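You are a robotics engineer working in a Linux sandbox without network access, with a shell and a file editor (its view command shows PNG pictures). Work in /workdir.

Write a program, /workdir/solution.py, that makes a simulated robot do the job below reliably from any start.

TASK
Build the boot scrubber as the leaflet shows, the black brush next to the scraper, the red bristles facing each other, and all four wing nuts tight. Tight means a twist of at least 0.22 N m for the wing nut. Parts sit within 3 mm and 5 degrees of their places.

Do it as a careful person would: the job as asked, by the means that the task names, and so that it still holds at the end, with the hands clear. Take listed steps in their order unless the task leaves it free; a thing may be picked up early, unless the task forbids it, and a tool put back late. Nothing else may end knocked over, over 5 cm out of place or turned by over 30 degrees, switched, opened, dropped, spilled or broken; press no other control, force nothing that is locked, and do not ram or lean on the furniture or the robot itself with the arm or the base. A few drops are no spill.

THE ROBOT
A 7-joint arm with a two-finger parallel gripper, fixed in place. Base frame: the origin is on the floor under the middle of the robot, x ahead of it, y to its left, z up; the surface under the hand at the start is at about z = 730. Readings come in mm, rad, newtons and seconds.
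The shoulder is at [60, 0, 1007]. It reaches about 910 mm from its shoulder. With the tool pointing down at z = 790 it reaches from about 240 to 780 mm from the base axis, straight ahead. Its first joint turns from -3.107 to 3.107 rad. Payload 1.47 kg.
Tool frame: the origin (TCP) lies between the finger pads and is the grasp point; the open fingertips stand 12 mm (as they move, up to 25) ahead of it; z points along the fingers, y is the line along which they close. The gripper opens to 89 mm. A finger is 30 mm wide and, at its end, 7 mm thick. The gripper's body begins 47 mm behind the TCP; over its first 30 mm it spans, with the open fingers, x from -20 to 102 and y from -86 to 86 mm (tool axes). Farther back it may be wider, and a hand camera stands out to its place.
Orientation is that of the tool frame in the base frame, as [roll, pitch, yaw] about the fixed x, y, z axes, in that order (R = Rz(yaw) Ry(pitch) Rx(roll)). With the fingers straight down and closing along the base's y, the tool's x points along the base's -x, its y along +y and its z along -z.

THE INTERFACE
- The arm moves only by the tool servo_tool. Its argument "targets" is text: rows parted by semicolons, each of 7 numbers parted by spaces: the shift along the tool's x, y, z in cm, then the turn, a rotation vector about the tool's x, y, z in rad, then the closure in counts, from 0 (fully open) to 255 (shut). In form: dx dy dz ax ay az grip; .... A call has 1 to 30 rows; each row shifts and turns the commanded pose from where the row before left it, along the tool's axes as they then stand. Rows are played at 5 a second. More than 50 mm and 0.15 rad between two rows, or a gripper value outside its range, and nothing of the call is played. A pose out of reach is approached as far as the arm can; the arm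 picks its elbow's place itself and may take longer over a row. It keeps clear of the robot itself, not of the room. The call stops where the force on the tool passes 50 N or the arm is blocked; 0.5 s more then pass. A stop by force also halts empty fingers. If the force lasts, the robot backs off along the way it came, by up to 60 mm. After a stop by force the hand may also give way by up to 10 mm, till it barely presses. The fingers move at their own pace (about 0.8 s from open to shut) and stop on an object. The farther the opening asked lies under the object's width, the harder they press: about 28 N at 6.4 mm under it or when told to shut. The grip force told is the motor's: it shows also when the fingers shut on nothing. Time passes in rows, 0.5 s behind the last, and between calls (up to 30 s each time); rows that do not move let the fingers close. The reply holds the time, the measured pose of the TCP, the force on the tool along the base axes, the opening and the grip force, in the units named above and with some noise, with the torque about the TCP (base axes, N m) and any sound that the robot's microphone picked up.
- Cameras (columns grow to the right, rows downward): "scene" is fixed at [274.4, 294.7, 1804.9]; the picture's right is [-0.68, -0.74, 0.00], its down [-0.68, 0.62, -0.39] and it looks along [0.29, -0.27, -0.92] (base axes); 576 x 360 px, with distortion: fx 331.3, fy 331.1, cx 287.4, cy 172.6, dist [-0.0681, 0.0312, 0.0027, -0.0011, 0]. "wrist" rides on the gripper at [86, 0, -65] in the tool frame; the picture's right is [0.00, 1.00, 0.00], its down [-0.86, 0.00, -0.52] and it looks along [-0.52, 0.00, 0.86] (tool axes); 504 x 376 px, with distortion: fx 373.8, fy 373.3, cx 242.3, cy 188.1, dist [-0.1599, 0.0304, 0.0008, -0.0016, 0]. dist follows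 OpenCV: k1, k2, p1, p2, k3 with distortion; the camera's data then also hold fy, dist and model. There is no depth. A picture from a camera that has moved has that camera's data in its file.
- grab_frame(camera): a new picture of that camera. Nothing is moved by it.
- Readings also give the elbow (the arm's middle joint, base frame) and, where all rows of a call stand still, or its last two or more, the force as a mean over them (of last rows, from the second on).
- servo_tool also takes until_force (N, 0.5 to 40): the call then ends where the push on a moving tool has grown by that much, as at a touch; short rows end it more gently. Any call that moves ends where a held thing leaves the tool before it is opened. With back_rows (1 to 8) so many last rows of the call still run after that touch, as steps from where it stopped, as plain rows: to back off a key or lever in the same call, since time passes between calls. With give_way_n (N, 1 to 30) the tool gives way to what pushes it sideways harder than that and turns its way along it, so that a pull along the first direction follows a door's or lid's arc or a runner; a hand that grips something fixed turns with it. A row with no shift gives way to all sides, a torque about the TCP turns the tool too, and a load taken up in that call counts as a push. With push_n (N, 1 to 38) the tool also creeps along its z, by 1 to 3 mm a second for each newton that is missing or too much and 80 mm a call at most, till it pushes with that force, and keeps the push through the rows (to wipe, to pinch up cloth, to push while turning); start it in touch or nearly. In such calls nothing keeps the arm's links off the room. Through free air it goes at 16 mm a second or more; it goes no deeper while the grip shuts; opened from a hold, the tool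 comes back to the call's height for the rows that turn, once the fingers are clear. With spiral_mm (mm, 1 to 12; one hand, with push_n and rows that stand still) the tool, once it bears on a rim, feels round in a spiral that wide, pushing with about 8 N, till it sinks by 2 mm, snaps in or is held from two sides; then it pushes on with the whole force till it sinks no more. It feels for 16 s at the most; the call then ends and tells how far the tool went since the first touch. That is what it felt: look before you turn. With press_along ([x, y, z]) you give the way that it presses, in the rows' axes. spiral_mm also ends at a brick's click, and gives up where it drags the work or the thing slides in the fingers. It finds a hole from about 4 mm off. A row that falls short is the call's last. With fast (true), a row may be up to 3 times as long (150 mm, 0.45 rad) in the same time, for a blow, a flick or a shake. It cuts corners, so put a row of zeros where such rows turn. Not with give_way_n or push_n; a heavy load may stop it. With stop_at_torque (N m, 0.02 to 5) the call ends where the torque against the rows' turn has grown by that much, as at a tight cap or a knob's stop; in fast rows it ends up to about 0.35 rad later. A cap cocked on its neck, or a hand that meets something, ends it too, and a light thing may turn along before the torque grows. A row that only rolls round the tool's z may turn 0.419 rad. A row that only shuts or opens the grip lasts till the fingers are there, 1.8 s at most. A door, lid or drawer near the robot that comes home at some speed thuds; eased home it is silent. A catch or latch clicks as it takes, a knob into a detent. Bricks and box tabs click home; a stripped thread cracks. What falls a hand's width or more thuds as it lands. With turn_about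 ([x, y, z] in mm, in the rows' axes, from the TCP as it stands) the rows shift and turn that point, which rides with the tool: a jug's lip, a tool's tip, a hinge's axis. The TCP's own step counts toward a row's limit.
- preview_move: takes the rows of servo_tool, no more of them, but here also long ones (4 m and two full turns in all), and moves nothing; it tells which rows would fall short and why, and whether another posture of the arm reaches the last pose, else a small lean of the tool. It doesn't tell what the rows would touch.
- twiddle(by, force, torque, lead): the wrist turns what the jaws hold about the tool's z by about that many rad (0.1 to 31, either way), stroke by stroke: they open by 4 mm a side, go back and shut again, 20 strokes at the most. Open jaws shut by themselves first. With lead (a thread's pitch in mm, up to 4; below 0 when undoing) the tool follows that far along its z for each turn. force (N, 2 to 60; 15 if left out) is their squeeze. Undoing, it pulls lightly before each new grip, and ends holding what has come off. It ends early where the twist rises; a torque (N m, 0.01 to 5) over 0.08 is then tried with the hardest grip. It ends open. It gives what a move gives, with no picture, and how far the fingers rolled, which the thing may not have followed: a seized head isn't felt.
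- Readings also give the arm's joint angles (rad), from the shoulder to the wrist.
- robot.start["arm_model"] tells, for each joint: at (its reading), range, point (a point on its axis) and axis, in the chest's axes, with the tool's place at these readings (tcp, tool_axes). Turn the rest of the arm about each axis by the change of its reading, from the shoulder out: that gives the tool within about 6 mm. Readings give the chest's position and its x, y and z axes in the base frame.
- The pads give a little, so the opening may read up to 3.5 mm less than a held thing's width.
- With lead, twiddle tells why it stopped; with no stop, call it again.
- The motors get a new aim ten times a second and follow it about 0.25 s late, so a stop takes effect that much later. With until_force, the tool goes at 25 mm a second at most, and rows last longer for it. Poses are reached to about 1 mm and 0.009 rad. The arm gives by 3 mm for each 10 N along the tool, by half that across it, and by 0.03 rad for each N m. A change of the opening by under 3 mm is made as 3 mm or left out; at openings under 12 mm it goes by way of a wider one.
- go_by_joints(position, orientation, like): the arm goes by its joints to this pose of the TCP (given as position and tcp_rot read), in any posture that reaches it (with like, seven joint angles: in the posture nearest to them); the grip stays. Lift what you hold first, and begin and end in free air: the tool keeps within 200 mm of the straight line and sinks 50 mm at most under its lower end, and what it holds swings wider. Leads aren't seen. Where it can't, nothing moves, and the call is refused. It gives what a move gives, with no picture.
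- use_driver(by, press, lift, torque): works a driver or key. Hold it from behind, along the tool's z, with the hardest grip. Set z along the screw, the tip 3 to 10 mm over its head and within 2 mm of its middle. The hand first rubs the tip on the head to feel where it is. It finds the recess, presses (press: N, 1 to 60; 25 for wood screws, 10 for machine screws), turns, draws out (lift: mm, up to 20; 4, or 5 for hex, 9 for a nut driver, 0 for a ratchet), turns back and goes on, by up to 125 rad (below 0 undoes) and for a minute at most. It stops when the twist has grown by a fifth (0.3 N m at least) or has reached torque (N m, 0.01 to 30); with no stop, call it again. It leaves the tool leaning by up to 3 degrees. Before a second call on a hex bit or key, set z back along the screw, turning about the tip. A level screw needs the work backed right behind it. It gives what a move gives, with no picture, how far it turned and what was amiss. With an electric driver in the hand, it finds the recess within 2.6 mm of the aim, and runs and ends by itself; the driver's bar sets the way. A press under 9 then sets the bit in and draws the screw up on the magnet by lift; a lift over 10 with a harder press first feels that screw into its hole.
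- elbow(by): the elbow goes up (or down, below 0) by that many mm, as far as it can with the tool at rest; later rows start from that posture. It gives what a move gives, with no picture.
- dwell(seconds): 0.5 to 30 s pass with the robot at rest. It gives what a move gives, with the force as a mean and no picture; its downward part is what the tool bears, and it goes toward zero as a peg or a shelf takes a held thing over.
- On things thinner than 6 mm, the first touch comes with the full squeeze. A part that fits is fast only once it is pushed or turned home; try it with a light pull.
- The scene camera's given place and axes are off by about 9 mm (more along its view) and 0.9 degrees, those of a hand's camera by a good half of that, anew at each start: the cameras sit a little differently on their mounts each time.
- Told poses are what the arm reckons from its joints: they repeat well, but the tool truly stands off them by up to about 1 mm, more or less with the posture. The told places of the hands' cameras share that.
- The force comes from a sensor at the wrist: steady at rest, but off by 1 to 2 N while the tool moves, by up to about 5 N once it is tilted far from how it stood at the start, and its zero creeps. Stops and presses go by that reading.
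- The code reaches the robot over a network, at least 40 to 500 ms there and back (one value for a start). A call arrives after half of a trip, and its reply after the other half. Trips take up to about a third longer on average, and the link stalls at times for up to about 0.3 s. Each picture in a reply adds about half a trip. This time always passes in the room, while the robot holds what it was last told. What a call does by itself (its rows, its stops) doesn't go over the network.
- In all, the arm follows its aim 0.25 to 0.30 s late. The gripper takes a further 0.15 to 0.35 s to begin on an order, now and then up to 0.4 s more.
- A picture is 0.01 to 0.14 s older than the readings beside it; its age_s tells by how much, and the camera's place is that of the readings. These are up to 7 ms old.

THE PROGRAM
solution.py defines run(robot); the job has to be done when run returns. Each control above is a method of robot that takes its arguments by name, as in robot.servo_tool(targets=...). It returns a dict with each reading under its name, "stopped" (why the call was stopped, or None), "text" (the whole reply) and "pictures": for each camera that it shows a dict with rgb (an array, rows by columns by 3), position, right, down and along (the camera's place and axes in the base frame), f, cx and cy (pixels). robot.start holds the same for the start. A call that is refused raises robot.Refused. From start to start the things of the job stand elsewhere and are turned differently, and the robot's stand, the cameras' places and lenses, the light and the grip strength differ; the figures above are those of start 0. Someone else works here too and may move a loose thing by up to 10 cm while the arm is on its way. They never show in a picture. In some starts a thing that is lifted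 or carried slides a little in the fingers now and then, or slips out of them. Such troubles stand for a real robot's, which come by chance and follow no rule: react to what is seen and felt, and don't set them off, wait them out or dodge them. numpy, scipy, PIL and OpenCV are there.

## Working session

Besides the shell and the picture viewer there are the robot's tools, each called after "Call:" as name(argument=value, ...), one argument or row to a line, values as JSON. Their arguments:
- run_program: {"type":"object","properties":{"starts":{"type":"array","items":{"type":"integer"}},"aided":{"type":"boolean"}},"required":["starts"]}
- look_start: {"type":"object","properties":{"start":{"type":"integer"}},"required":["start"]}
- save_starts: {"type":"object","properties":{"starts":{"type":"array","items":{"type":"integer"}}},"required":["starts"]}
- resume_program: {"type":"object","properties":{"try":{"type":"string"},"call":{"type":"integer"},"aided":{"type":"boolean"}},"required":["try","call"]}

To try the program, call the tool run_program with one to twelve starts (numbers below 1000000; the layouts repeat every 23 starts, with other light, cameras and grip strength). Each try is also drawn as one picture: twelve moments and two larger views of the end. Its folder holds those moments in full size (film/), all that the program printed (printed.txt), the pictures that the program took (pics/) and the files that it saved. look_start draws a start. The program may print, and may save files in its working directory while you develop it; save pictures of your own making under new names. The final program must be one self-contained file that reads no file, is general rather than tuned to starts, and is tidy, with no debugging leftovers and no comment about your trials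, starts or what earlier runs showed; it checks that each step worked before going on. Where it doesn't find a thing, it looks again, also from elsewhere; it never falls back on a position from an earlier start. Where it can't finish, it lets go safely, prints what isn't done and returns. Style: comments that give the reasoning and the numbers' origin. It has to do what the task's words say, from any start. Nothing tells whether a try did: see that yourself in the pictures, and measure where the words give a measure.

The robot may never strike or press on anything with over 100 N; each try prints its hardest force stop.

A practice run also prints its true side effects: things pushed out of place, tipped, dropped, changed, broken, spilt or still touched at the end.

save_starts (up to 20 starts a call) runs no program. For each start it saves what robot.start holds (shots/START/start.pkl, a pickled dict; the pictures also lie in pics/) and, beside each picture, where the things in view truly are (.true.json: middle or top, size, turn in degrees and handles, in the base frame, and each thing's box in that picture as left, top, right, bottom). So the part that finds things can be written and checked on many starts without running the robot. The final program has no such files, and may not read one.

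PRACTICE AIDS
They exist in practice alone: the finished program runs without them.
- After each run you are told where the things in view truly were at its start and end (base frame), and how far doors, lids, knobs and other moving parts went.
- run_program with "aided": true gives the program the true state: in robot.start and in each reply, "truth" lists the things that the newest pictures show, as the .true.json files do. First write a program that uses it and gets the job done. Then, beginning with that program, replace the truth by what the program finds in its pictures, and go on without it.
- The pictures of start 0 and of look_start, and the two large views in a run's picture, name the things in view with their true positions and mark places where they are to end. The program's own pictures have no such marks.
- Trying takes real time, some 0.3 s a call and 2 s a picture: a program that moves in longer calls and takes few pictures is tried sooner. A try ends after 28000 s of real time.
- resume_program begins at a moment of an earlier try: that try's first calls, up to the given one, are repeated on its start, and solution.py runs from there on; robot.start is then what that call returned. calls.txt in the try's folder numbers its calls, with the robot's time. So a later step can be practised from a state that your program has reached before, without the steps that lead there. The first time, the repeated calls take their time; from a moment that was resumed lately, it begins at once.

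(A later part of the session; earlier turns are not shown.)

View /workdir/pics/m_scene_a.png

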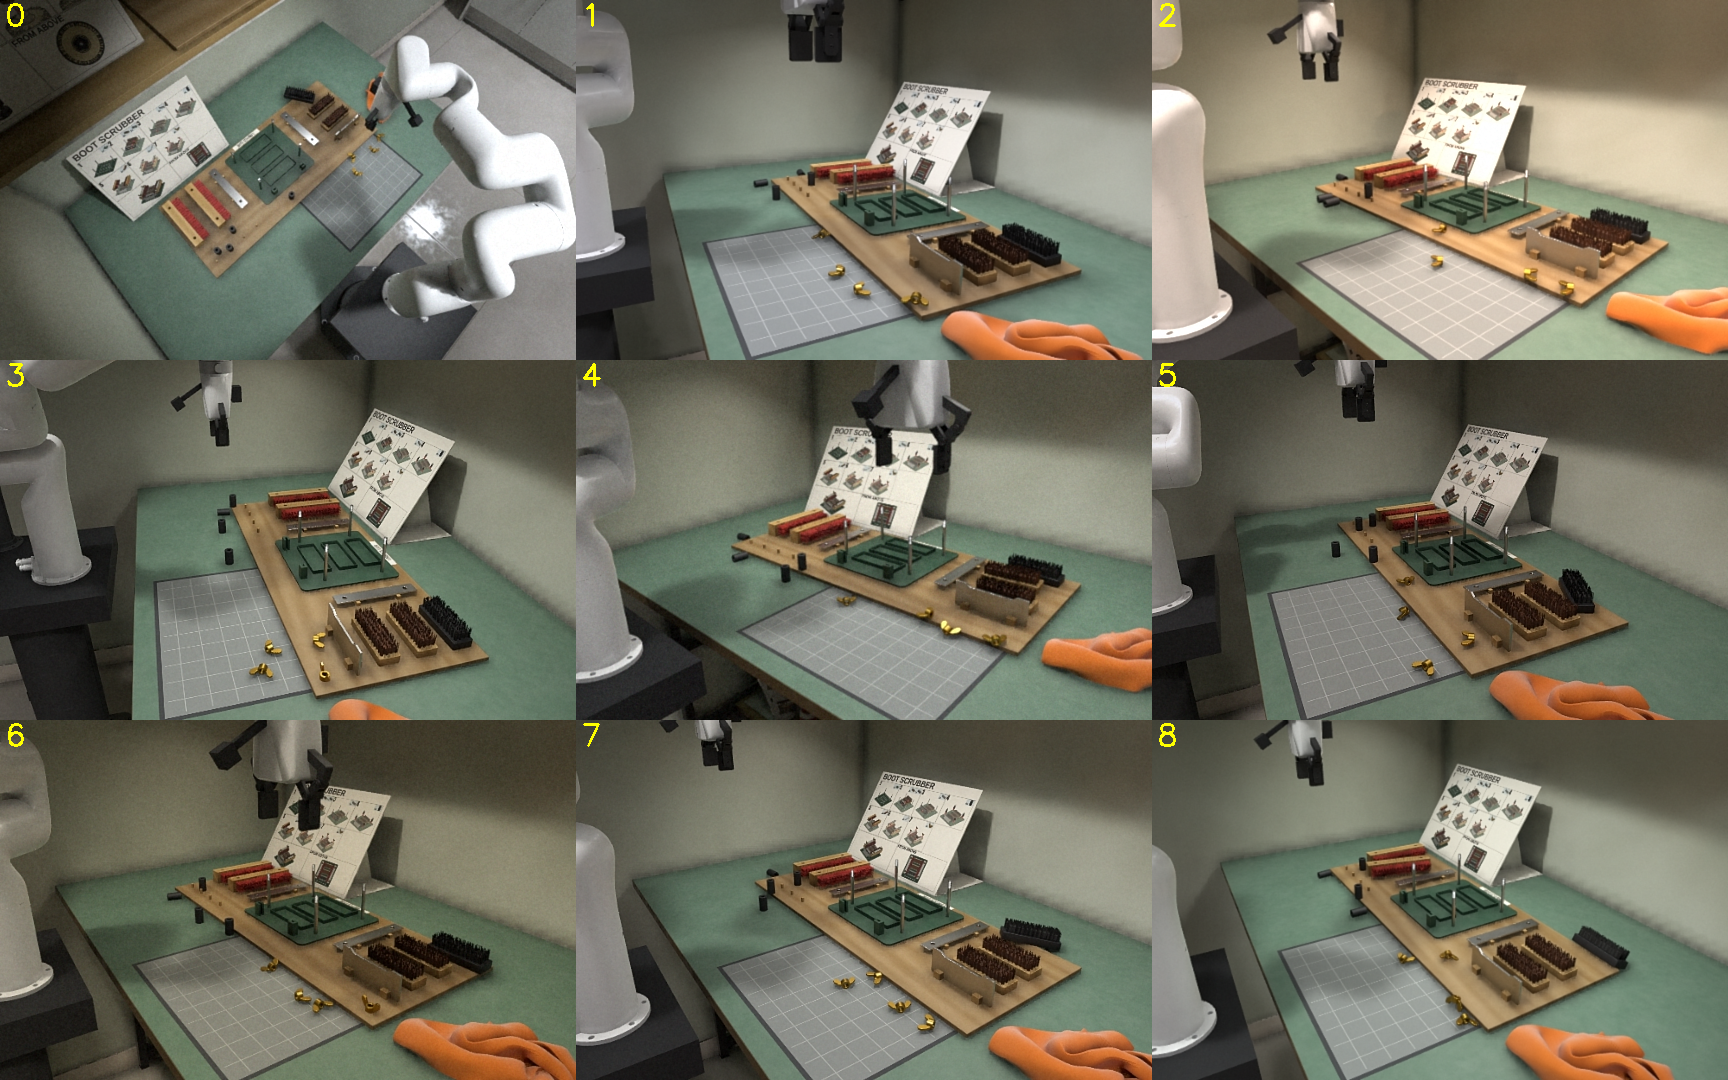

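View /workdir/pics/m_wrist_a.png

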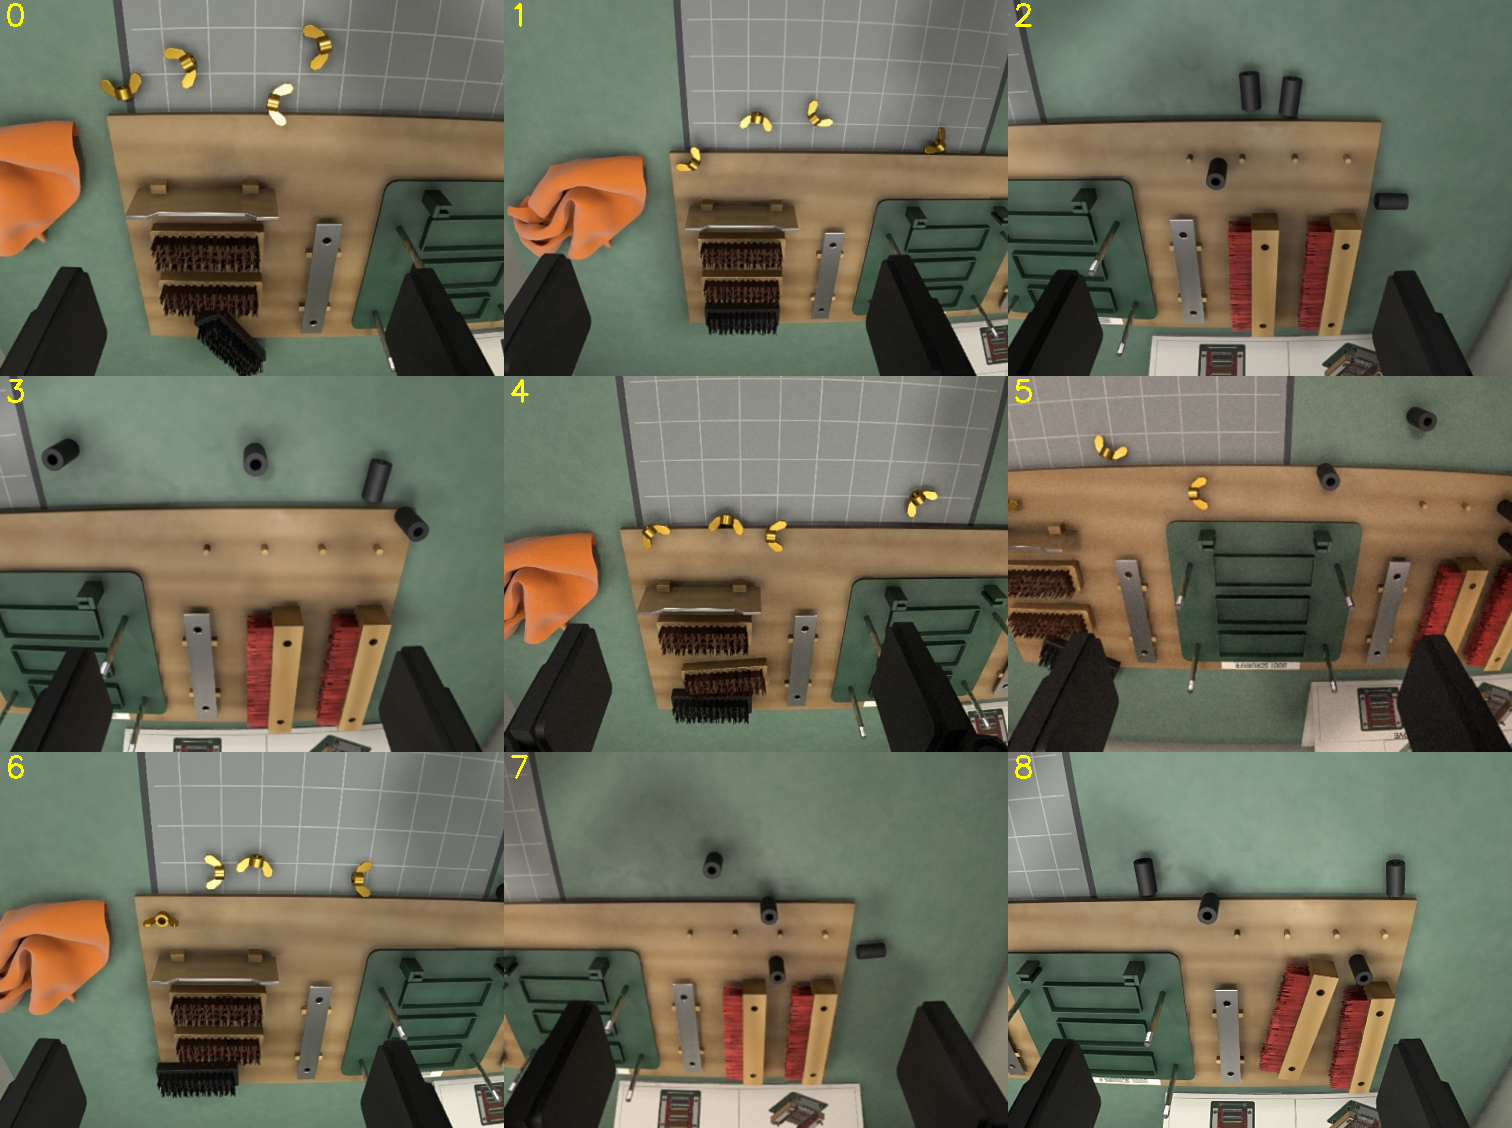

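```bash
cd /workdir; python3 - <<'E'
import json,pickle,cv2,numpy as np
for i in list(range(26))+[46,47]:
    T={}
    for c in ['scene','wrist']:
        d=json.load(open(f'shots/{i}/pics/000_{c}.true.json'))
        for t in d['things']:
            T[(t['name'],tuple(t['centre']))]=t
    print('---',i,len(T), [k for k in d if k not in('things','time_s')])
    by={}
    for (n,c),t in sorted(T.items()):
        by.setdefault(n,[]).append("(%d,%d,%d y%d t%d)"%(*c,t['yaw'],t['tilt']))
    print(' | '.join(n[:7]+' '+''.join(v) for n,v in by.items()))
E
```

```text
--- 0 16 []
black s (802,-286,760 y32 t0) | brown s (634,-309,760 y-90 t0)(706,-309,760 y-90 t0) | clamp s (698,-181,751 y-90 t0)(698,163,751 y-90 t0) | mud scr (573,-309,766 y-90 t0) | side br (698,245,758 y-90 t0)(698,337,758 y-90 t0) | spacer  (524,27,759 y-95 t0)(533,290,759 y-90 t0)(552,324,759 y-169 t0)(571,246,759 y-4 t0) | wing nu (432,-208,738 y16 t90)(449,-323,738 y27 t90)(467,-380,738 y-81 t90)(483,-239,739 y168 t86)
--- 1 16 []
black s (778,-359,760 y-90 t0) | brown s (634,-359,760 y-90 t0)(706,-359,760 y-90 t0) | clamp s (698,-231,751 y-90 t0)(698,113,751 y-90 t0) | mud scr (573,-359,766 y-90 t0) | side br (698,288,758 y-90 t0)(726,206,758 y-90 t0) | spacer  (459,306,739 y-80 t90)(465,173,748 y-105 t0)(576,223,759 y-116 t0)(592,359,739 y-7 t90) | wing nu (445,-269,738 y-138 t90)(454,-341,738 y82 t90)(477,-111,738 y-40 t90)(500,-421,749 y-41 t90)
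--- 2 16 []
black s (778,-259,760 y-90 t0) | brown s (634,-259,760 y-90 t0)(706,-259,760 y-90 t0) | clamp s (698,-131,751 y-90 t0)(698,213,751 y-90 t0) | mud scr (573,-259,766 y-90 t0) | side br (698,295,758 y-90 t0)(698,387,758 y-90 t0) | spacer  (462,293,739 y94 t90)(467,333,739 y-95 t90)(544,258,759 y21 t0)(591,458,739 y179 t90) | wing nu (438,-101,738 y-131 t90)(499,-254,749 y33 t90)(503,-316,749 y-144 t90)(525,-17,749 y-166 t90)
--- 3 16 []
black s (778,-409,760 y-90 t0) | brown s (634,-409,760 y-90 t0)(706,-409,760 y-90 t0) | clamp s (698,-281,751 y-90 t0)(698,63,751 y-90 t0) | mud scr (573,-409,766 y-90 t0) | side br (698,146,758 y-90 t0)(698,238,758 y-90 t0) | spacer  (435,-45,748 y-12 t0)(444,124,748 y2 t0)(465,236,739 y-97 t90)(499,268,759 y24 t0) | wing nu (425,-422,738 y-27 t90)(456,-370,738 y111 t90)(518,-468,751 y-90 t0)(538,-385,749 y65 t90)
--- 4 16 []
black s (778,-409,760 y-90 t0) | brown s (634,-409,760 y-90 t0)(717,-386,760 y96 t0) | clamp s (698,-281,751 y-90 t0)(698,63,751 y-90 t0) | mud scr (573,-409,766 y-90 t0) | side br (698,146,758 y-90 t0)(698,238,758 y-90 t0) | spacer  (454,13,748 y78 t0)(461,194,739 y85 t90)(504,14,759 y167 t0)(553,309,739 y-179 t90) | wing nu (460,-162,738 y134 t90)(488,-377,741 y83 t71)(496,-458,749 y127 t90)(499,-323,749 y175 t90)
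--- 5 16 []
black s (789,-338,760 y-118 t0) | brown s (634,-359,760 y-90 t0)(706,-359,760 y-90 t0) | clamp s (698,-231,751 y-90 t0)(698,113,751 y-90 t0) | mud scr (573,-359,766 y-90 t0) | side br (698,196,758 y-90 t0)(698,288,758 y-90 t0) | spacer  (434,104,748 y15 t0)(498,7,759 y-155 t0)(533,240,759 y-90 t0)(578,257,759 y92 t0) | wing nu (442,-401,738 y-67 t90)(474,-234,737 y-117 t119)(522,-134,749 y-180 t90)(528,-376,749 y-121 t90)
--- 6 16 []
black s (779,-393,760 y-87 t0) | brown s (634,-359,760 y-90 t0)(706,-359,760 y-90 t0) | clamp s (698,-231,751 y-90 t0)(698,113,751 y-90 t0) | mud scr (573,-359,766 y-90 t0) | side br (698,196,758 y-90 t0)(698,288,758 y-90 t0) | spacer  (456,85,748 y48 t0)(466,264,739 y75 t90)(483,-14,748 y45 t0)(546,257,759 y-147 t0) | wing nu (458,-316,738 y80 t90)(466,-359,738 y1 t90)(472,-199,738 y-180 t90)(518,-418,751 y-90 t0)
--- 7 16 []
black s (820,-226,759 y134 t11) | brown s (634,-259,760 y-90 t0)(706,-259,760 y-90 t0) | clamp s (698,-131,751 y-90 t0)(698,213,751 y-90 t0) | mud scr (573,-259,766 y-90 t0) | side br (698,296,758 y-90 t0)(698,388,758 y-90 t0) | spacer  (443,261,748 y3 t0)(494,324,759 y109 t0)(562,462,739 y6 t90)(578,337,759 y58 t0) | wing nu (424,-123,738 y158 t90)(460,-233,738 y150 t90)(465,-293,738 y-154 t90)(477,-143,738 y-100 t90)
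--- 8 16 []
black s (831,-184,755 y-93 t24) | brown s (634,-159,760 y-90 t0)(706,-159,760 y-90 t0) | clamp s (698,-31,751 y-90 t0)(698,313,751 y-90 t0) | mud scr (573,-159,766 y-90 t0) | side br (659,398,758 y-101 t0)(698,487,758 y-90 t0) | spacer  (466,232,739 y92 t90)(468,500,739 y100 t90)(494,300,759 y146 t0)(574,471,759 y12 t0) | wing nu (473,3,738 y120 t90)(475,-212,738 y-14 t90)(484,-165,740 y-81 t155)(544,-49,749 y-20 t90)
--- 9 16 []
black s (799,-347,760 y53 t0) | brown s (634,-309,760 y-90 t0)(706,-309,760 y-90 t0) | clamp s (698,-181,751 y-90 t0)(698,163,751 y-90 t0) | mud scr (573,-309,766 y-90 t0) | side br (698,246,758 y-90 t0)(698,338,758 y-90 t0) | spacer  (459,127,748 y-85 t0)(460,258,748 y-136 t0)(511,332,759 y81 t0)(573,410,739 y169 t90) | wing nu (433,-337,738 y-35 t90)(434,-181,738 y-173 t90)(470,-266,738 y124 t90)(518,-368,751 y-90 t0)
--- 10 16 []
black s (790,-349,760 y64 t0) | brown s (634,-359,760 y-90 t0)(706,-359,760 y-90 t0) | clamp s (698,-231,751 y-90 t0)(698,113,751 y-90 t0) | mud scr (573,-359,766 y-90 t0) | side br (698,196,758 y-90 t0)(718,304,758 y90 t0) | spacer  (429,181,748 y152 t0)(457,-23,748 y108 t0)(503,284,759 y157 t0)(550,249,759 y173 t0) | wing nu (430,-387,738 y5 t90)(449,-267,738 y115 t90)(508,-166,749 y17 t90)(509,-322,749 y-140 t90)
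--- 11 16 []
black s (778,-309,760 y-90 t0) | brown s (634,-309,760 y-90 t0)(706,-309,760 y-90 t0) | clamp s (698,-181,751 y-90 t0)(698,163,751 y-90 t0) | mud scr (573,-309,766 y-90 t0) | side br (698,246,758 y-90 t0)(698,338,758 y-90 t0) | spacer  (432,275,748 y-19 t0)(484,408,739 y-177 t90)(521,25,759 y79 t0)(533,290,759 y-90 t0) | wing nu (431,-367,738 y129 t90)(434,-172,738 y76 t90)(454,-266,738 y-95 t90)(497,-135,749 y-39 t90)
--- 12 16 []
black s (812,-343,760 y-89 t0) | brown s (634,-359,760 y-90 t0)(706,-359,760 y-90 t0) | clamp s (698,-231,751 y-90 t0)(698,113,751 y-90 t0) | mud scr (573,-359,766 y-90 t0) | side br (698,196,758 y-90 t0)(707,313,758 y-97 t0) | spacer  (512,-8,759 y-122 t0)(530,54,759 y-34 t0)(557,355,739 y10 t90)(565,287,759 y103 t0) | wing nu (444,-218,738 y61 t90)(482,-396,739 y-173 t88)(507,-137,749 y141 t90)(518,-350,751 y-90 t0)
--- 13 16 []
black s (764,-349,760 y-85 t0) | brown s (634,-359,760 y-90 t0)(706,-359,760 y-90 t0) | clamp s (698,-231,751 y-90 t0)(698,113,751 y-90 t0) | mud scr (573,-359,766 y-90 t0) | side br (698,196,758 y-90 t0)(698,288,758 y-90 t0) | spacer  (455,55,739 y-101 t90)(465,-17,748 y173 t0)(517,359,739 y-168 t90)(576,310,759 y-68 t0) | wing nu (418,-262,738 y54 t90)(444,-355,738 y53 t90)(508,-248,749 y-136 t90)(530,-386,749 y81 t90)
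--- 14 16 []
black s (778,-259,760 y-90 t0) | brown s (634,-259,760 y-90 t0)(706,-259,760 y-90 t0) | clamp s (698,-131,751 y-90 t0)(698,213,751 y-90 t0) | mud scr (573,-259,766 y-90 t0) | side br (698,296,758 y-90 t0)(698,388,758 y-90 t0) | spacer  (441,78,748 y17 t0)(464,427,739 y-100 t90)(504,169,759 y147 t0)(562,390,759 y39 t0) | wing nu (419,-98,738 y40 t90)(423,-286,738 y-8 t90)(507,-253,749 y-178 t90)(511,-118,749 y50 t90)
--- 15 16 []
black s (801,-343,760 y-2 t0) | brown s (634,-359,760 y-90 t0)(706,-359,760 y-90 t0) | clamp s (698,-231,751 y-90 t0)(698,113,751 y-90 t0) | mud scr (573,-359,766 y-90 t0) | side br (698,196,758 y-90 t0)(719,300,758 y68 t0) | spacer  (504,93,759 y147 t0)(509,40,759 y-96 t0)(516,329,759 y-76 t0)(577,312,759 y102 t0) | wing nu (430,-268,738 y26 t90)(469,-196,738 y-58 t90)(482,-404,739 y-5 t88)(504,-283,749 y71 t90)
--- 16 16 []
black s (784,-338,760 y118 t0) | brown s (634,-359,760 y-90 t0)(706,-359,760 y-90 t0) | clamp s (698,-231,751 y-90 t0)(698,113,751 y-90 t0) | mud scr (573,-359,766 y-90 t0) | side br (698,196,758 y-90 t0)(698,288,758 y-90 t0) | spacer  (451,83,748 y100 t0)(483,275,748 y-65 t0)(535,321,759 y88 t0)(580,189,759 y-143 t0) | wing nu (420,-251,738 y116 t90)(424,-419,738 y-30 t90)(425,-347,738 y31 t90)(487,-158,739 y39 t79)
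--- 17 16 []
black s (786,-341,760 y-60 t0) | brown s (634,-359,760 y-90 t0)(706,-359,760 y-90 t0) | clamp s (698,-231,751 y-90 t0)(698,113,751 y-90 t0) | mud scr (573,-359,766 y-90 t0) | side br (656,293,758 y-84 t0)(698,195,758 y-90 t0) | spacer  (466,313,739 y-81 t90)(503,81,759 y118 t0)(515,250,759 y128 t0)(530,5,759 y123 t0) | wing nu (426,-319,738 y116 t90)(477,-291,738 y-159 t90)(485,-383,739 y165 t84)(551,-256,749 y109 t90)
--- 18 16 []
black s (778,-359,760 y-90 t0) | brown s (626,-328,760 y98 t0)(706,-359,760 y-90 t0) | clamp s (698,-231,751 y-90 t0)(698,113,751 y-90 t0) | mud scr (573,-359,766 y-90 t0) | side br (698,195,758 y-90 t0)(708,307,758 y108 t0) | spacer  (424,38,748 y65 t0)(467,169,748 y106 t0)(559,327,759 y125 t0)(565,252,759 y57 t0) | wing nu (415,-177,738 y49 t90)(424,-378,738 y-43 t90)(450,-307,738 y72 t90)(518,-350,751 y-90 t0)
--- 19 16 []
black s (778,-359,760 y-90 t0) | brown s (634,-359,760 y-90 t0)(706,-359,760 y-90 t0) | clamp s (698,-231,751 y-90 t0)(698,113,751 y-90 t0) | mud scr (573,-359,766 y-90 t0) | side br (698,196,758 y-90 t0)(698,288,758 y-90 t0) | spacer  (465,320,739 y-73 t90)(466,159,739 y-81 t90)(471,-5,748 y159 t0)(553,241,759 y63 t0) | wing nu (424,-314,738 y-92 t90)(451,-404,738 y-122 t90)(496,-133,749 y4 t90)(556,-263,749 y-13 t90)
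--- 20 16 []
black s (778,-309,760 y-90 t0) | brown s (634,-309,760 y-90 t0)(706,-309,760 y-90 t0) | clamp s (698,-181,751 y-90 t0)(698,163,751 y-90 t0) | mud scr (573,-309,766 y-90 t0) | side br (698,246,758 y-90 t0)(698,338,758 y-90 t0) | spacer  (519,119,759 y37 t0)(533,290,759 y-90 t0)(548,407,739 y1 t90)(568,249,759 y27 t0) | wing nu (436,-255,738 y-137 t90)(506,-366,749 y-21 t90)(518,-232,751 y-90 t0)(547,-184,749 y18 t90)
--- 21 16 []
black s (778,-309,760 y-90 t0) | brown s (634,-309,760 y-90 t0)(706,-309,760 y-90 t0) | clamp s (698,-181,751 y-90 t0)(698,163,751 y-90 t0) | mud scr (573,-309,766 y-90 t0) | side br (698,246,758 y-90 t0)(698,338,758 y-90 t0) | spacer  (457,129,748 y-93 t0)(476,198,748 y38 t0)(556,294,759 y-168 t0)(569,350,759 y-106 t0) | wing nu (424,-361,738 y-176 t90)(433,-87,738 y57 t90)(437,-266,738 y76 t90)(527,-183,749 y99 t90)
--- 22 16 []
black s (787,-329,760 y93 t0) | brown s (634,-359,760 y-90 t0)(706,-359,760 y-90 t0) | clamp s (698,-231,751 y-90 t0)(698,113,751 y-90 t0) | mud scr (573,-359,766 y-90 t0) | side br (698,195,758 y-90 t0)(698,287,758 y-90 t0) | spacer  (473,135,748 y-163 t0)(504,6,759 y-14 t0)(504,284,759 y14 t0)(569,361,739 y4 t90) | wing nu (421,-175,738 y134 t90)(456,-310,738 y-12 t90)(465,-246,738 y-9 t90)(476,-395,738 y-96 t90)
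--- 23 16 []
black s (802,-286,760 y32 t0) | brown s (634,-309,760 y-90 t0)(706,-309,760 y-90 t0) | clamp s (698,-181,751 y-90 t0)(698,163,751 y-90 t0) | mud scr (573,-309,766 y-90 t0) | side br (698,246,758 y-90 t0)(698,338,758 y-90 t0) | spacer  (524,27,759 y-95 t0)(533,290,759 y-90 t0)(552,324,759 y-169 t0)(571,246,759 y-4 t0) | wing nu (432,-208,738 y16 t90)(449,-323,738 y27 t90)(467,-380,738 y-81 t90)(483,-239,739 y168 t86)
--- 24 16 []
black s (778,-359,760 y-90 t0) | brown s (634,-359,760 y-90 t0)(706,-359,760 y-90 t0) | clamp s (698,-231,751 y-90 t0)(698,113,751 y-90 t0) | mud scr (573,-359,766 y-90 t0) | side br (698,288,758 y-90 t0)(726,206,758 y-90 t0) | spacer  (459,306,739 y-80 t90)(465,173,748 y-105 t0)(576,223,759 y-116 t0)(592,359,739 y-7 t90) | wing nu (445,-269,738 y-138 t90)(454,-341,738 y82 t90)(477,-111,738 y-40 t90)(500,-421,749 y-41 t90)
--- 25 16 []
black s (778,-259,760 y-90 t0) | brown s (634,-259,760 y-90 t0)(706,-259,760 y-90 t0) | clamp s (698,-131,751 y-90 t0)(698,213,751 y-90 t0) | mud scr (573,-259,766 y-90 t0) | side br (698,296,758 y-90 t0)(698,388,758 y-90 t0) | spacer  (462,293,739 y94 t90)(467,333,739 y-95 t90)(544,258,759 y21 t0)(591,459,739 y179 t90) | wing nu (438,-101,738 y-131 t90)(499,-254,749 y33 t90)(503,-316,749 y-144 t90)(525,-17,749 y-166 t90)
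--- 46 16 []
black s (802,-286,760 y32 t0) | brown s (634,-309,760 y-90 t0)(706,-309,760 y-90 t0) | clamp s (698,-181,751 y-90 t0)(698,163,751 y-90 t0) | mud scr (573,-309,766 y-90 t0) | side br (698,245,758 y-90 t0)(698,337,758 y-90 t0) | spacer  (524,27,759 y-95 t0)(533,290,759 y-90 t0)(552,324,759 y-169 t0)(571,246,759 y-4 t0) | wing nu (432,-208,738 y16 t90)(449,-323,738 y27 t90)(467,-380,738 y-81 t90)(483,-239,739 y168 t86)
--- 47 16 []
black s (778,-359,760 y-90 t0) | brown s (634,-359,760 y-90 t0)(706,-359,760 y-90 t0) | clamp s (698,-231,751 y-90 t0)(698,113,751 y-90 t0) | mud scr (573,-359,766 y-90 t0) | side br (698,288,758 y-90 t0)(726,206,758 y-90 t0) | spacer  (459,306,739 y-80 t90)(465,173,748 y-105 t0)(576,223,759 y-116 t0)(592,359,739 y-7 t90) | wing nu (445,-269,738 y-138 t90)(454,-341,738 y82 t90)(477,-111,738 y-40 t90)(500,-421,749 y-41 t90)
```

```bash
mkdir -p /workdir/dev; cd /workdir; cat > dev/lib0.py <<'E'
import numpy as np, cv2, pickle
from scipy.spatial.transform import Rotation as Rot
DOWN=np.diag([-1.,1.,-1.])
def Rz(a): return Rot.from_euler('z',a,degrees=True).as_matrix()
def Ry(a): return Rot.from_euler('y',a,degrees=True).as_matrix()
def Rx(a): return Rot.from_euler('x',a,degrees=True).as_matrix()
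class Arm:
    def __init__(s,robot):
        s.r=robot; s.grip=0; s.take(robot.start); s.n=0
    def take(s,rep):
        s.rep=rep
        if 'position' in rep:
            s.p=np.array(rep['position'],float); s.R=Rot.from_euler('xyz',rep['tcp_rot']).as_matrix()
        return rep
    def rows(s,p,R,step=45,astep=.14,p0=None,R0=None):
        p0=s.p if p0 is None else p0; R0=s.R if R0 is None else R0
        rv=Rot.from_matrix(R0.T@R).as_rotvec(); d=np.array(p,float)-p0
        n=int(max(1,np.ceil(np.linalg.norm(d)/step),np.ceil(np.linalg.norm(rv)/astep)))
        out=[]
        for i in range(n):
            Ri=R0@Rot.from_rotvec(rv*i/n).as_matrix()
            out.append([*(Ri.T@d/n/10),*(rv/n),s.grip])
        return out
    def txt(s,rows): return '; '.join(' '.join('%.4f'%v for v in r[:6])+' %d'%r[6] for r in rows)
    def play(s,rows,**k):
        for i in range(0,len(rows),30):
            rep=s.take(s.r.servo_tool(targets=s.txt(rows[i:i+30]),**k))
            if rep['stopped']: print('STOP',rep['stopped']); break
        return rep
    def go(s,p,R=None,step=45,astep=.14,**k):
        R=s.R if R is None else R
        return s.play(s.rows(p,R,step,astep),**k)
    def setgrip(s,g):
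        s.grip=g; return s.play([[0,0,0,0,0,0,g]])
    def snap(s,name):
        rep=s.r.grab_frame(camera='wrist')
        pickle.dump(rep,open(name+'.pkl','wb'))
        return rep
E
cat dev/lib0.py > solution.py; cat >> solution.py <<'E'
def run(robot):
    a=Arm(robot)
    print(robot.start.get('truth'))
    r=a.go([500,-20,950],DOWN); print(r['text']); print(r.keys(), r['pictures'].keys())
    r=a.snap('a'); print(r['text']); print(r.keys())
    for i,(p,t) in enumerate([([620,300,1050],20),([700,300,1000],30),([720,220,1000],30),([720,400,1000],30),([740,220,920],30),([740,400,920],30)]):
        R=Ry(-t)@DOWN
        print(robot.preview_move(targets=a.txt(a.rows(p,R)))['text'])
        r=a.go(p,R); print(p,r['position'],r['tcp_rot'])
        a.snap('leaf%d'%i)
E
```

```text
(no output)
```

Call:
run_program(
  starts=[0],
  aided=true,
)

```text
start 0: the program ran to its end; ended at 23 s after 20 calls; force stops 0; side effects: none; picture: runs/004_start0/film.png
truly, at the start (base frame, mm): black sole brush middle [802.0, -286.0, 760.0], turned 32.0 degrees; brown sole brush middle [706.0, -309.0, 760.0], turned -90.0 degrees; brown sole brush middle [634.0, -309.0, 760.0], turned -90.0 degrees; mud scraper middle [573.0, -309.0, 766.0], turned -90.0 degrees; side brush middle [698.0, 337.0, 758.0], turned -90.0 degrees; clamp strip middle [698.0, 163.0, 751.0], turned -90.0 degrees; side brush middle [698.0, 245.0, 758.0], turned -90.0 degrees; clamp strip middle [698.0, -181.0, 751.0], turned -90.0 degrees; spacer tube middle [552.0, 324.0, 759.0], turned -169.0 degrees; spacer tube middle [533.0, 290.0, 759.0], turned -90.0 degrees; spacer tube middle [524.0, 27.0, 759.0], turned -95.0 degrees; spacer tube middle [571.0, 246.0, 759.0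], turned -4.0 degrees; wing nut middle [432.0, -208.0, 738.0], turned 16.0 degrees; wing nut middle [483.0, -239.0, 739.0], turned 168.0 degrees; wing nut middle [449.0, -323.0, 738.0], turned 27.0 degrees; wing nut middle [467.0, -380.0, 738.0], turned -81.0 degrees
truly, at the end (base frame, mm): black sole brush middle [802.0, -286.0, 760.0], turned 32.0 degrees; brown sole brush middle [706.0, -309.0, 760.0], turned -90.0 degrees; brown sole brush middle [634.0, -309.0, 760.0], turned -90.0 degrees; mud scraper middle [573.0, -309.0, 766.0], turned -90.0 degrees; side brush middle [698.0, 337.0, 758.0], turned -90.0 degrees; clamp strip middle [698.0, 163.0, 751.0], turned -90.0 degrees; side brush middle [698.0, 245.0, 758.0], turned -90.0 degrees; clamp strip middle [698.0, -181.0, 751.0], turned -90.0 degrees; spacer tube middle [552.0, 324.0, 759.0], turned -169.0 degrees; spacer tube middle [533.0, 290.0, 759.0], turned -90.0 degrees; spacer tube middle [524.0, 27.0, 759.0], turned -95.0 degrees; spacer tube middle [571.0, 246.0, 759.0], turned -4.0 degrees; wing nut middle [432.0, -208.0, 738.0], turned 16.0 degrees; wing nut middle [483.0, -239.0, 739.0], turned 168.0 degrees; wing nut middle [449.0, -323.0, 738.0], turned 27.0 degrees; wing nut middle [467.0, -380.0, 738.0], turned -81.0 degrees
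: 'spacer tube', 'centre': [533.0, 290.0, 759.0], 'size': [20.0, 20.0, 36.0], 'yaw': -90.0, 'tilt': 0, 'foot_top_z': [741.0, 777.0]}, {'name': 'spacer tube', 'centre': [524.0, 27.0, 759.0], 'size': [20.0, 20.0, 36.0], 'yaw': -95.0, 'tilt': 0, 'foot_top_z': [741.0, 777.0]}, {'name': 'spacer tube', 'centre': [571.0, 246.0, 759.0], 'size': [20.0, 20.0, 36.0], 'yaw': -4.0, 'tilt': 0, 'foot_top_z': [741.0, 777.0]}, {'name': 'wing nut', 'centre': [432.0, -208.0, 738.0], 'size': [39.0, 16.0, 21.0], 'yaw': 16.0, 'tilt': 90, 'foot_top_z': [730.0, 746.0]}, {'name': 'wing nut', 'centre': [483.0, -239.0, 739.0], 'size': [39.0, 16.0, 21.0], 'yaw': 168.0, 'tilt': 86, 'foot_top_z': [723.0, 754.0]}, {'name': 'wing nut', 'centre': [449.0, -323.0, 738.0], 'size': [39.0, 16.0, 21.0], 'yaw': 27.0, 'tilt': 90, 'foot_top_z': [730.0, 746.0]}, {'name': 'wing nut', 'centre': [467.0, -380.0, 738.0], 'size': [39.0, 16.0, 21.0], 'yaw': -81.0, 'tilt': 90, 'foot_top_z': [730.0, 746.0]}]
clock: 2.2
position: [499.4, -20.1, 949.1]
tcp_rot: [-3.14, -0.002, -3.14]
wrist_force: [-0.2, 0.1, 0.0]
wrist_torque: [-0.01, -0.03, 0.0]
grip_width: 88.8
gripper_force: 0.2
joint angles: [-0.545, -0.087, 0.489, 2.18, 0.045, 1.04, 3.06]
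elbow: [89.9, 10.2, 1303.1]
joints allow a turn about the tool's z of: [0.0, -6.109]
chest position: [-0.1, 0.1, 1007.0]
chest axes: [[1.0, 0.0, 0.0], [0.0, 1.0, 0.0], [0.0, 0.0, 1.0]]
dict_keys(['stopped', 'text', 'clock', 'position', 'tcp_rot', 'wrist_force', 'wrist_torque', 'grip_width', 'gripper_force', 'joint angles', 'elbow', "joints allow a turn about the tool's z of", 'chest position', 'chest axes', 'truth', 'pictures']) dict_keys([])
taken
dict_keys(['stopped', 'text', 'taken', 'truth', 'pictures'])
every row is in reach
[620, 300, 1050] [620.3, 299.2, 1051.0] [-3.14, 0.349, 3.14]
every row is in reach
[700, 300, 1000] [700.2, 301.6, 1000.2] [-3.142, 0.523, 3.141]
every row is in reach
[720, 220, 1000] [720.7, 219.0, 999.4] [-3.142, 0.523, -3.14]
would fall short: row 3, 4, 5 (row 3: joint 7 at its end (1 is at the shoulder); short by 27.0 mm and 0.0 rad; another posture of the arm reaches the last pose)
[720, 400, 1000] [720.0, 301.2, 999.5] [-3.14, 0.523, -3.14]
every row is in reach
[740, 220, 920] [739.2, 221.1, 920.1] [3.141, 0.524, -3.138]
would fall short: row 2, 3, 4 (row 2: joint 7 at its end (1 is at the shoulder); short by 7.0 mm and 0.0 rad; another posture of the arm reaches the last pose)
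[740, 400, 920] [740.3, 301.6, 920.2] [3.141, 0.527, 3.14]
```

```bash
cd /workdir/runs/004_start0; ls -R . | head -60; cat calls.txt | cut -c1-200; python3 - <<'E'
import pickle,cv2,numpy as np
ims=[cv2.resize(pickle.load(open(f'leaf{i}.pkl','rb'))['pictures']['wrist']['rgb'][::-1,::-1,::-1],None,fx=1.8,fy=1.8,interpolation=cv2.INTER_CUBIC) for i in (0,2,4,5)]
cv2.imwrite('/workdir/pics/t.png',np.vstack([np.hstack(ims[:2]),np.hstack(ims[2:])]))
E
```

```text
.:
a.pkl
calls.txt
film
film.png
leaf0.pkl
leaf1.pkl
leaf2.pkl
leaf3.pkl
leaf4.pkl
leaf5.pkl
pics
printed.txt
solution.py

./film:
00_0s.png
01_0s.png
02_7s.png
03_7s.png
04_7s.png
05_14s.png
06_14s.png
07_20s.png
08_20s.png
09_20s.png
10_23s.png
11_23s.png

./pics:
000_scene.json
000_scene.png
000_wrist.json
000_wrist.png
002_wrist.json
002_wrist.png
006_wrist.json
006_wrist.png
009_wrist.json
009_wrist.png
013_wrist.json
013_wrist.png
016_wrist.json
016_wrist.png
020_wrist.json
020_wrist.png
023_wrist.json
023_wrist.png
1 2.2 s servo_tool
2 2.7 s grab_frame
3 3.4 s preview_move
4 7.1 s servo_tool
5 7.7 s grab_frame
6 8.4 s preview_move
7 10.8 s servo_tool
8 11.3 s grab_frame
9 12.1 s preview_move
10 14.2 s servo_tool
11 14.8 s grab_frame
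12 15.5 s preview_move
13 17.1 s servo_tool
14 17.5 s grab_frame
15 18.2 s preview_move
16 19.8 s servo_tool
17 20.2 s grab_frame
18 21.0 s preview_move
19 22.3 s servo_tool
20 22.8 s grab_frame
```

View /workdir/pics/t.png

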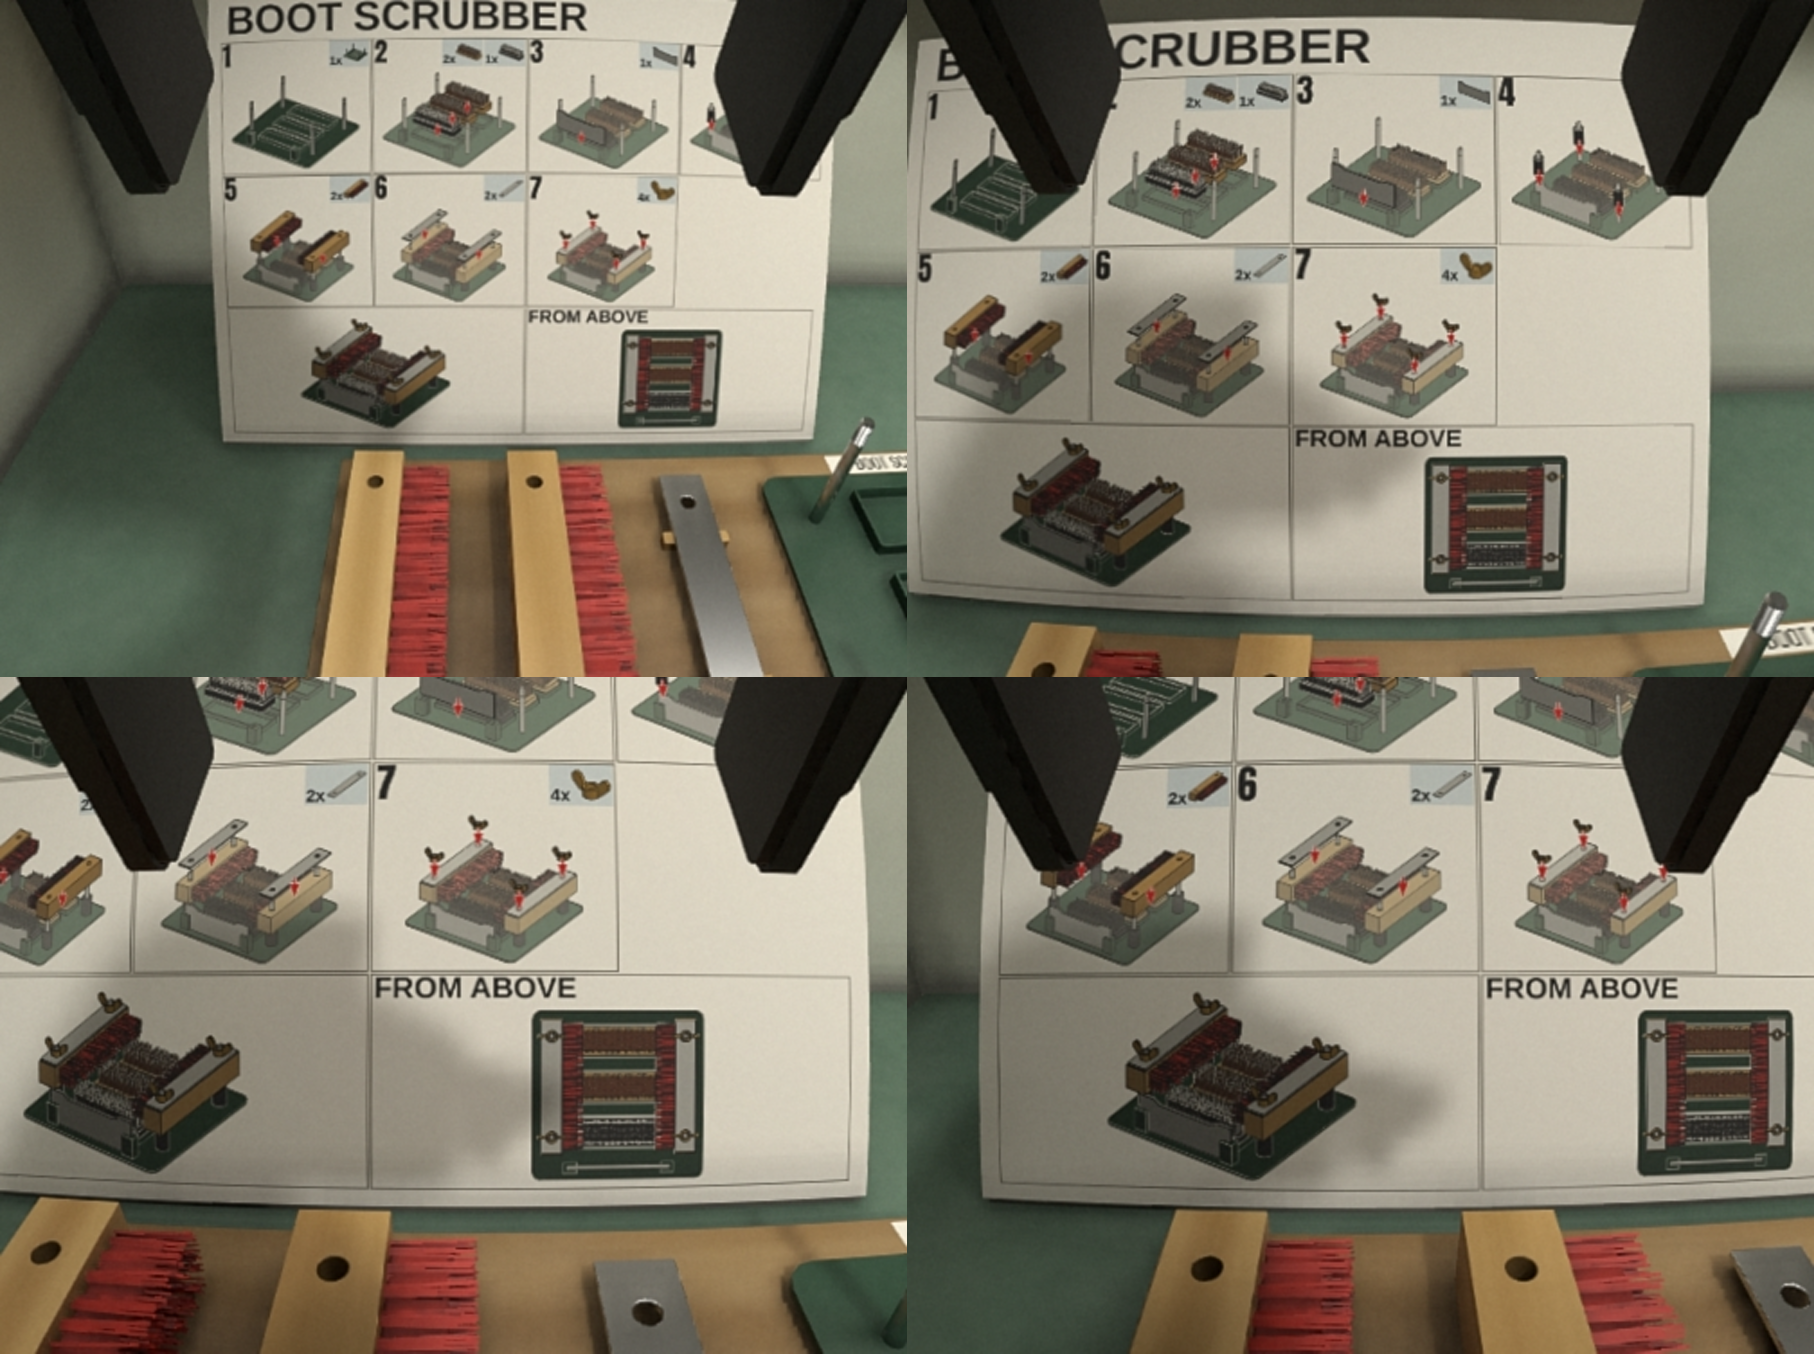

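View /workdir/runs/004_start0/film.png

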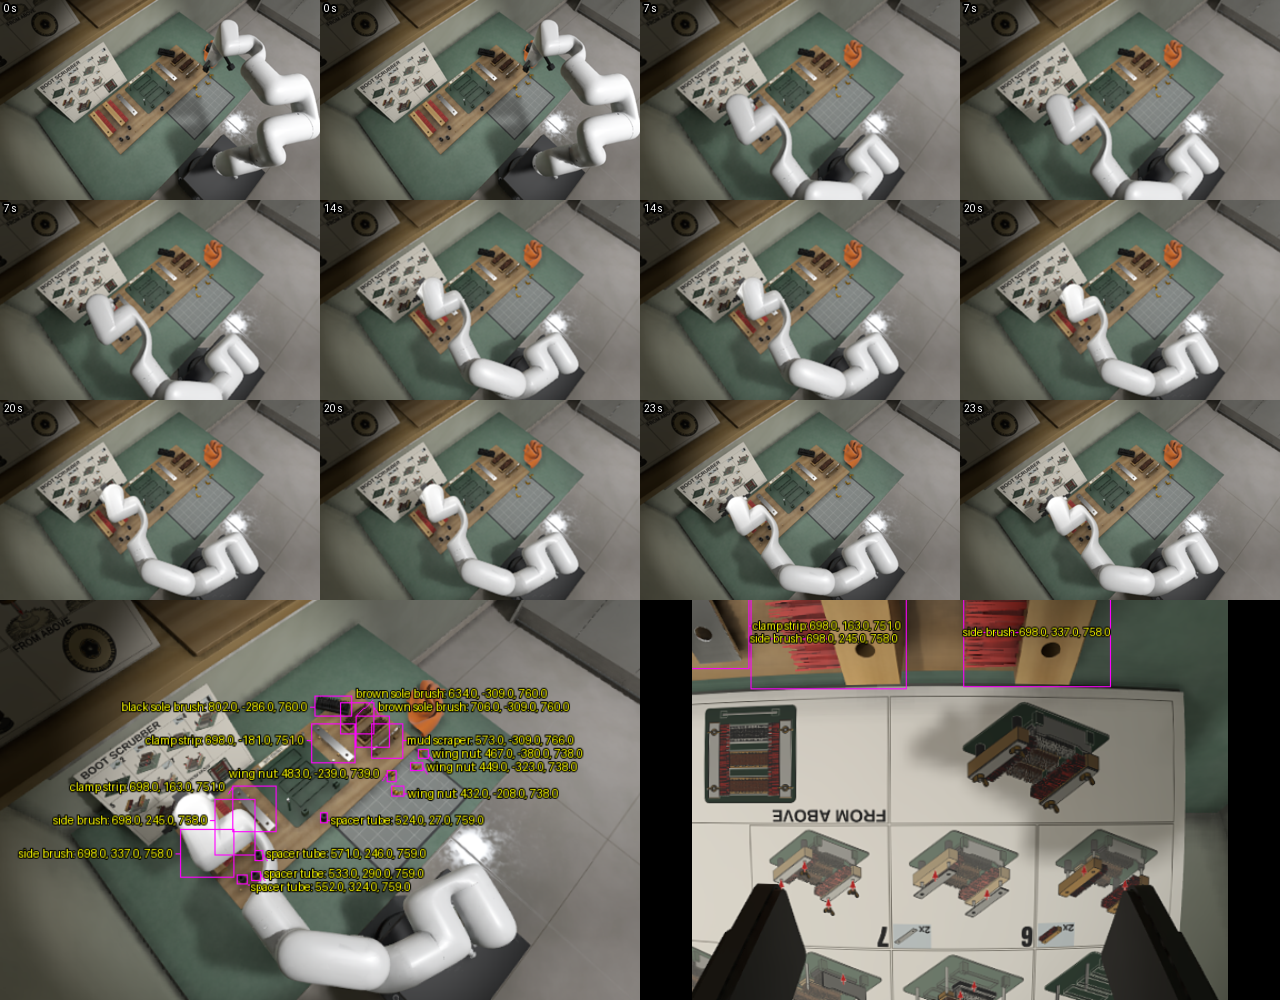

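```bash
cd /workdir; cat > dev/kin.py <<'E'
import numpy as np
from scipy.spatial.transform import Rotation as Rot
def rod(ax,a):
    K=np.array([[0,-ax[2],ax[1]],[ax[2],0,-ax[0]],[-ax[1],ax[0],0]])
    return np.eye(3)+np.sin(a)*K+(1-np.cos(a))*K@K
class Kin:
    def __init__(s,start):
        m=start['arm_model']; c=np.array(start['chest position']); C=np.array(start['chest axes']).T
        s.q0=np.array(m['at']); s.rng=np.array(m['range'])
        s.pt=np.array(m['point'])@C.T+c; s.ax=np.array(m['axis'])@C.T; s.ax/=np.linalg.norm(s.ax,axis=1)[:,None]
        s.tcp=C@np.array(m['tcp'])+c; s.T=C@np.array(m['tool_axes']).T
    def fk(s,q):
        R=np.eye(3);t=np.zeros(3);P=[];A=[]
        for i in range(7):
            P.append(R@s.pt[i]+t);A.append(R@s.ax[i])
            Ri=rod(s.ax[i],q[i]-s.q0[i]); t=t+R@(s.pt[i]-Ri@s.pt[i]); R=R@Ri
        return R@s.tcp+t,R@s.T,np.array(P),np.array(A)
E
python3 - <<'E'
import sys; sys.path.insert(0,'dev')
from kin import *
import pickle
np.set_printoptions(precision=3,suppress=True,linewidth=150)
for i in (0,1,2,7):
    s=pickle.load(open(f'shots/{i}/start.pkl','rb')); k=Kin(s)
    p,R,P,A=k.fk(np.zeros(7)); print(p,R.ravel()); 
    if i<2: print(P,A)
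    p,R,_,_=k.fk([-0.545, -0.087, 0.489, 2.18, 0.045, 1.04, 3.06]); print(p,Rot.from_matrix(R).as_euler('xyz'), s['joint angles'])
E
```

```text
[ -40.992    0.015 1889.289] [-1.  0. -0. -0. -1. -0. -0. -0.  1.]
[[  59.9      0.1   1007.   ]
 [  59.9      0.1   1007.   ]
 [  59.93     0.065 1299.989]
 [ 112.421    0.092 1299.981]
 [  34.945    0.111 1642.501]
 [  34.945    0.111 1642.501]
 [ -41.011    0.059 1739.489]] [[ 0.  0.  1.]
 [-0.  1.  0.]
 [ 0. -0.  1.]
 [-0.  1. -0.]
 [ 0.  0.  1.]
 [-0.  1. -0.]
 [-0. -0.  1.]]
[499.468 -19.753 949.034] [-3.14  -0.001 -3.14 ] [-0.564, 0.024, -0.026, 1.915, 0.0, 1.203, 2.548]
[ -41.31     0.218 1889.275] [-1.  0.  0. -0. -1.  0.  0.  0.  1.]
[[  59.7      0.124 1007.   ]
 [  59.7      0.124 1007.   ]
 [  59.668    0.146 1300.006]
 [ 112.171    0.14  1299.954]
 [  34.632    0.12  1642.482]
 [  34.632    0.12  1642.482]
 [ -41.336    0.146 1739.475]] [[ 0.  0.  1.]
 [-0.  1.  0.]
 [-0. -0.  1.]
 [-0.  1. -0.]
 [ 0.  0.  1.]
 [-0.  1. -0.]
 [ 0.  0.  1.]]
[499.281 -19.539 949.045] [-3.14  -0.001 -3.14 ] [-0.834, 0.007, -0.014, 1.682, 0.0, 1.45, 2.292]
[ -40.744    0.138 1889.323] [-1. -0.  0.  0. -1.  0.  0.  0.  1.]
[499.612 -19.723 949.033] [-3.14  -0.001 -3.14 ] [0.599, 0.019, 0.044, 1.82, -0.002, 1.304, -2.499]
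[ -41.101   -0.169 1889.35 ] [-1.     0.001 -0.    -0.001 -1.    -0.    -0.    -0.     1.   ]
[499.563 -19.581 949.058] [-3.14  -0.001 -3.14 ] [0.737, -0.122, 0.017, 1.847, 0.002, 1.415, -2.389]
```

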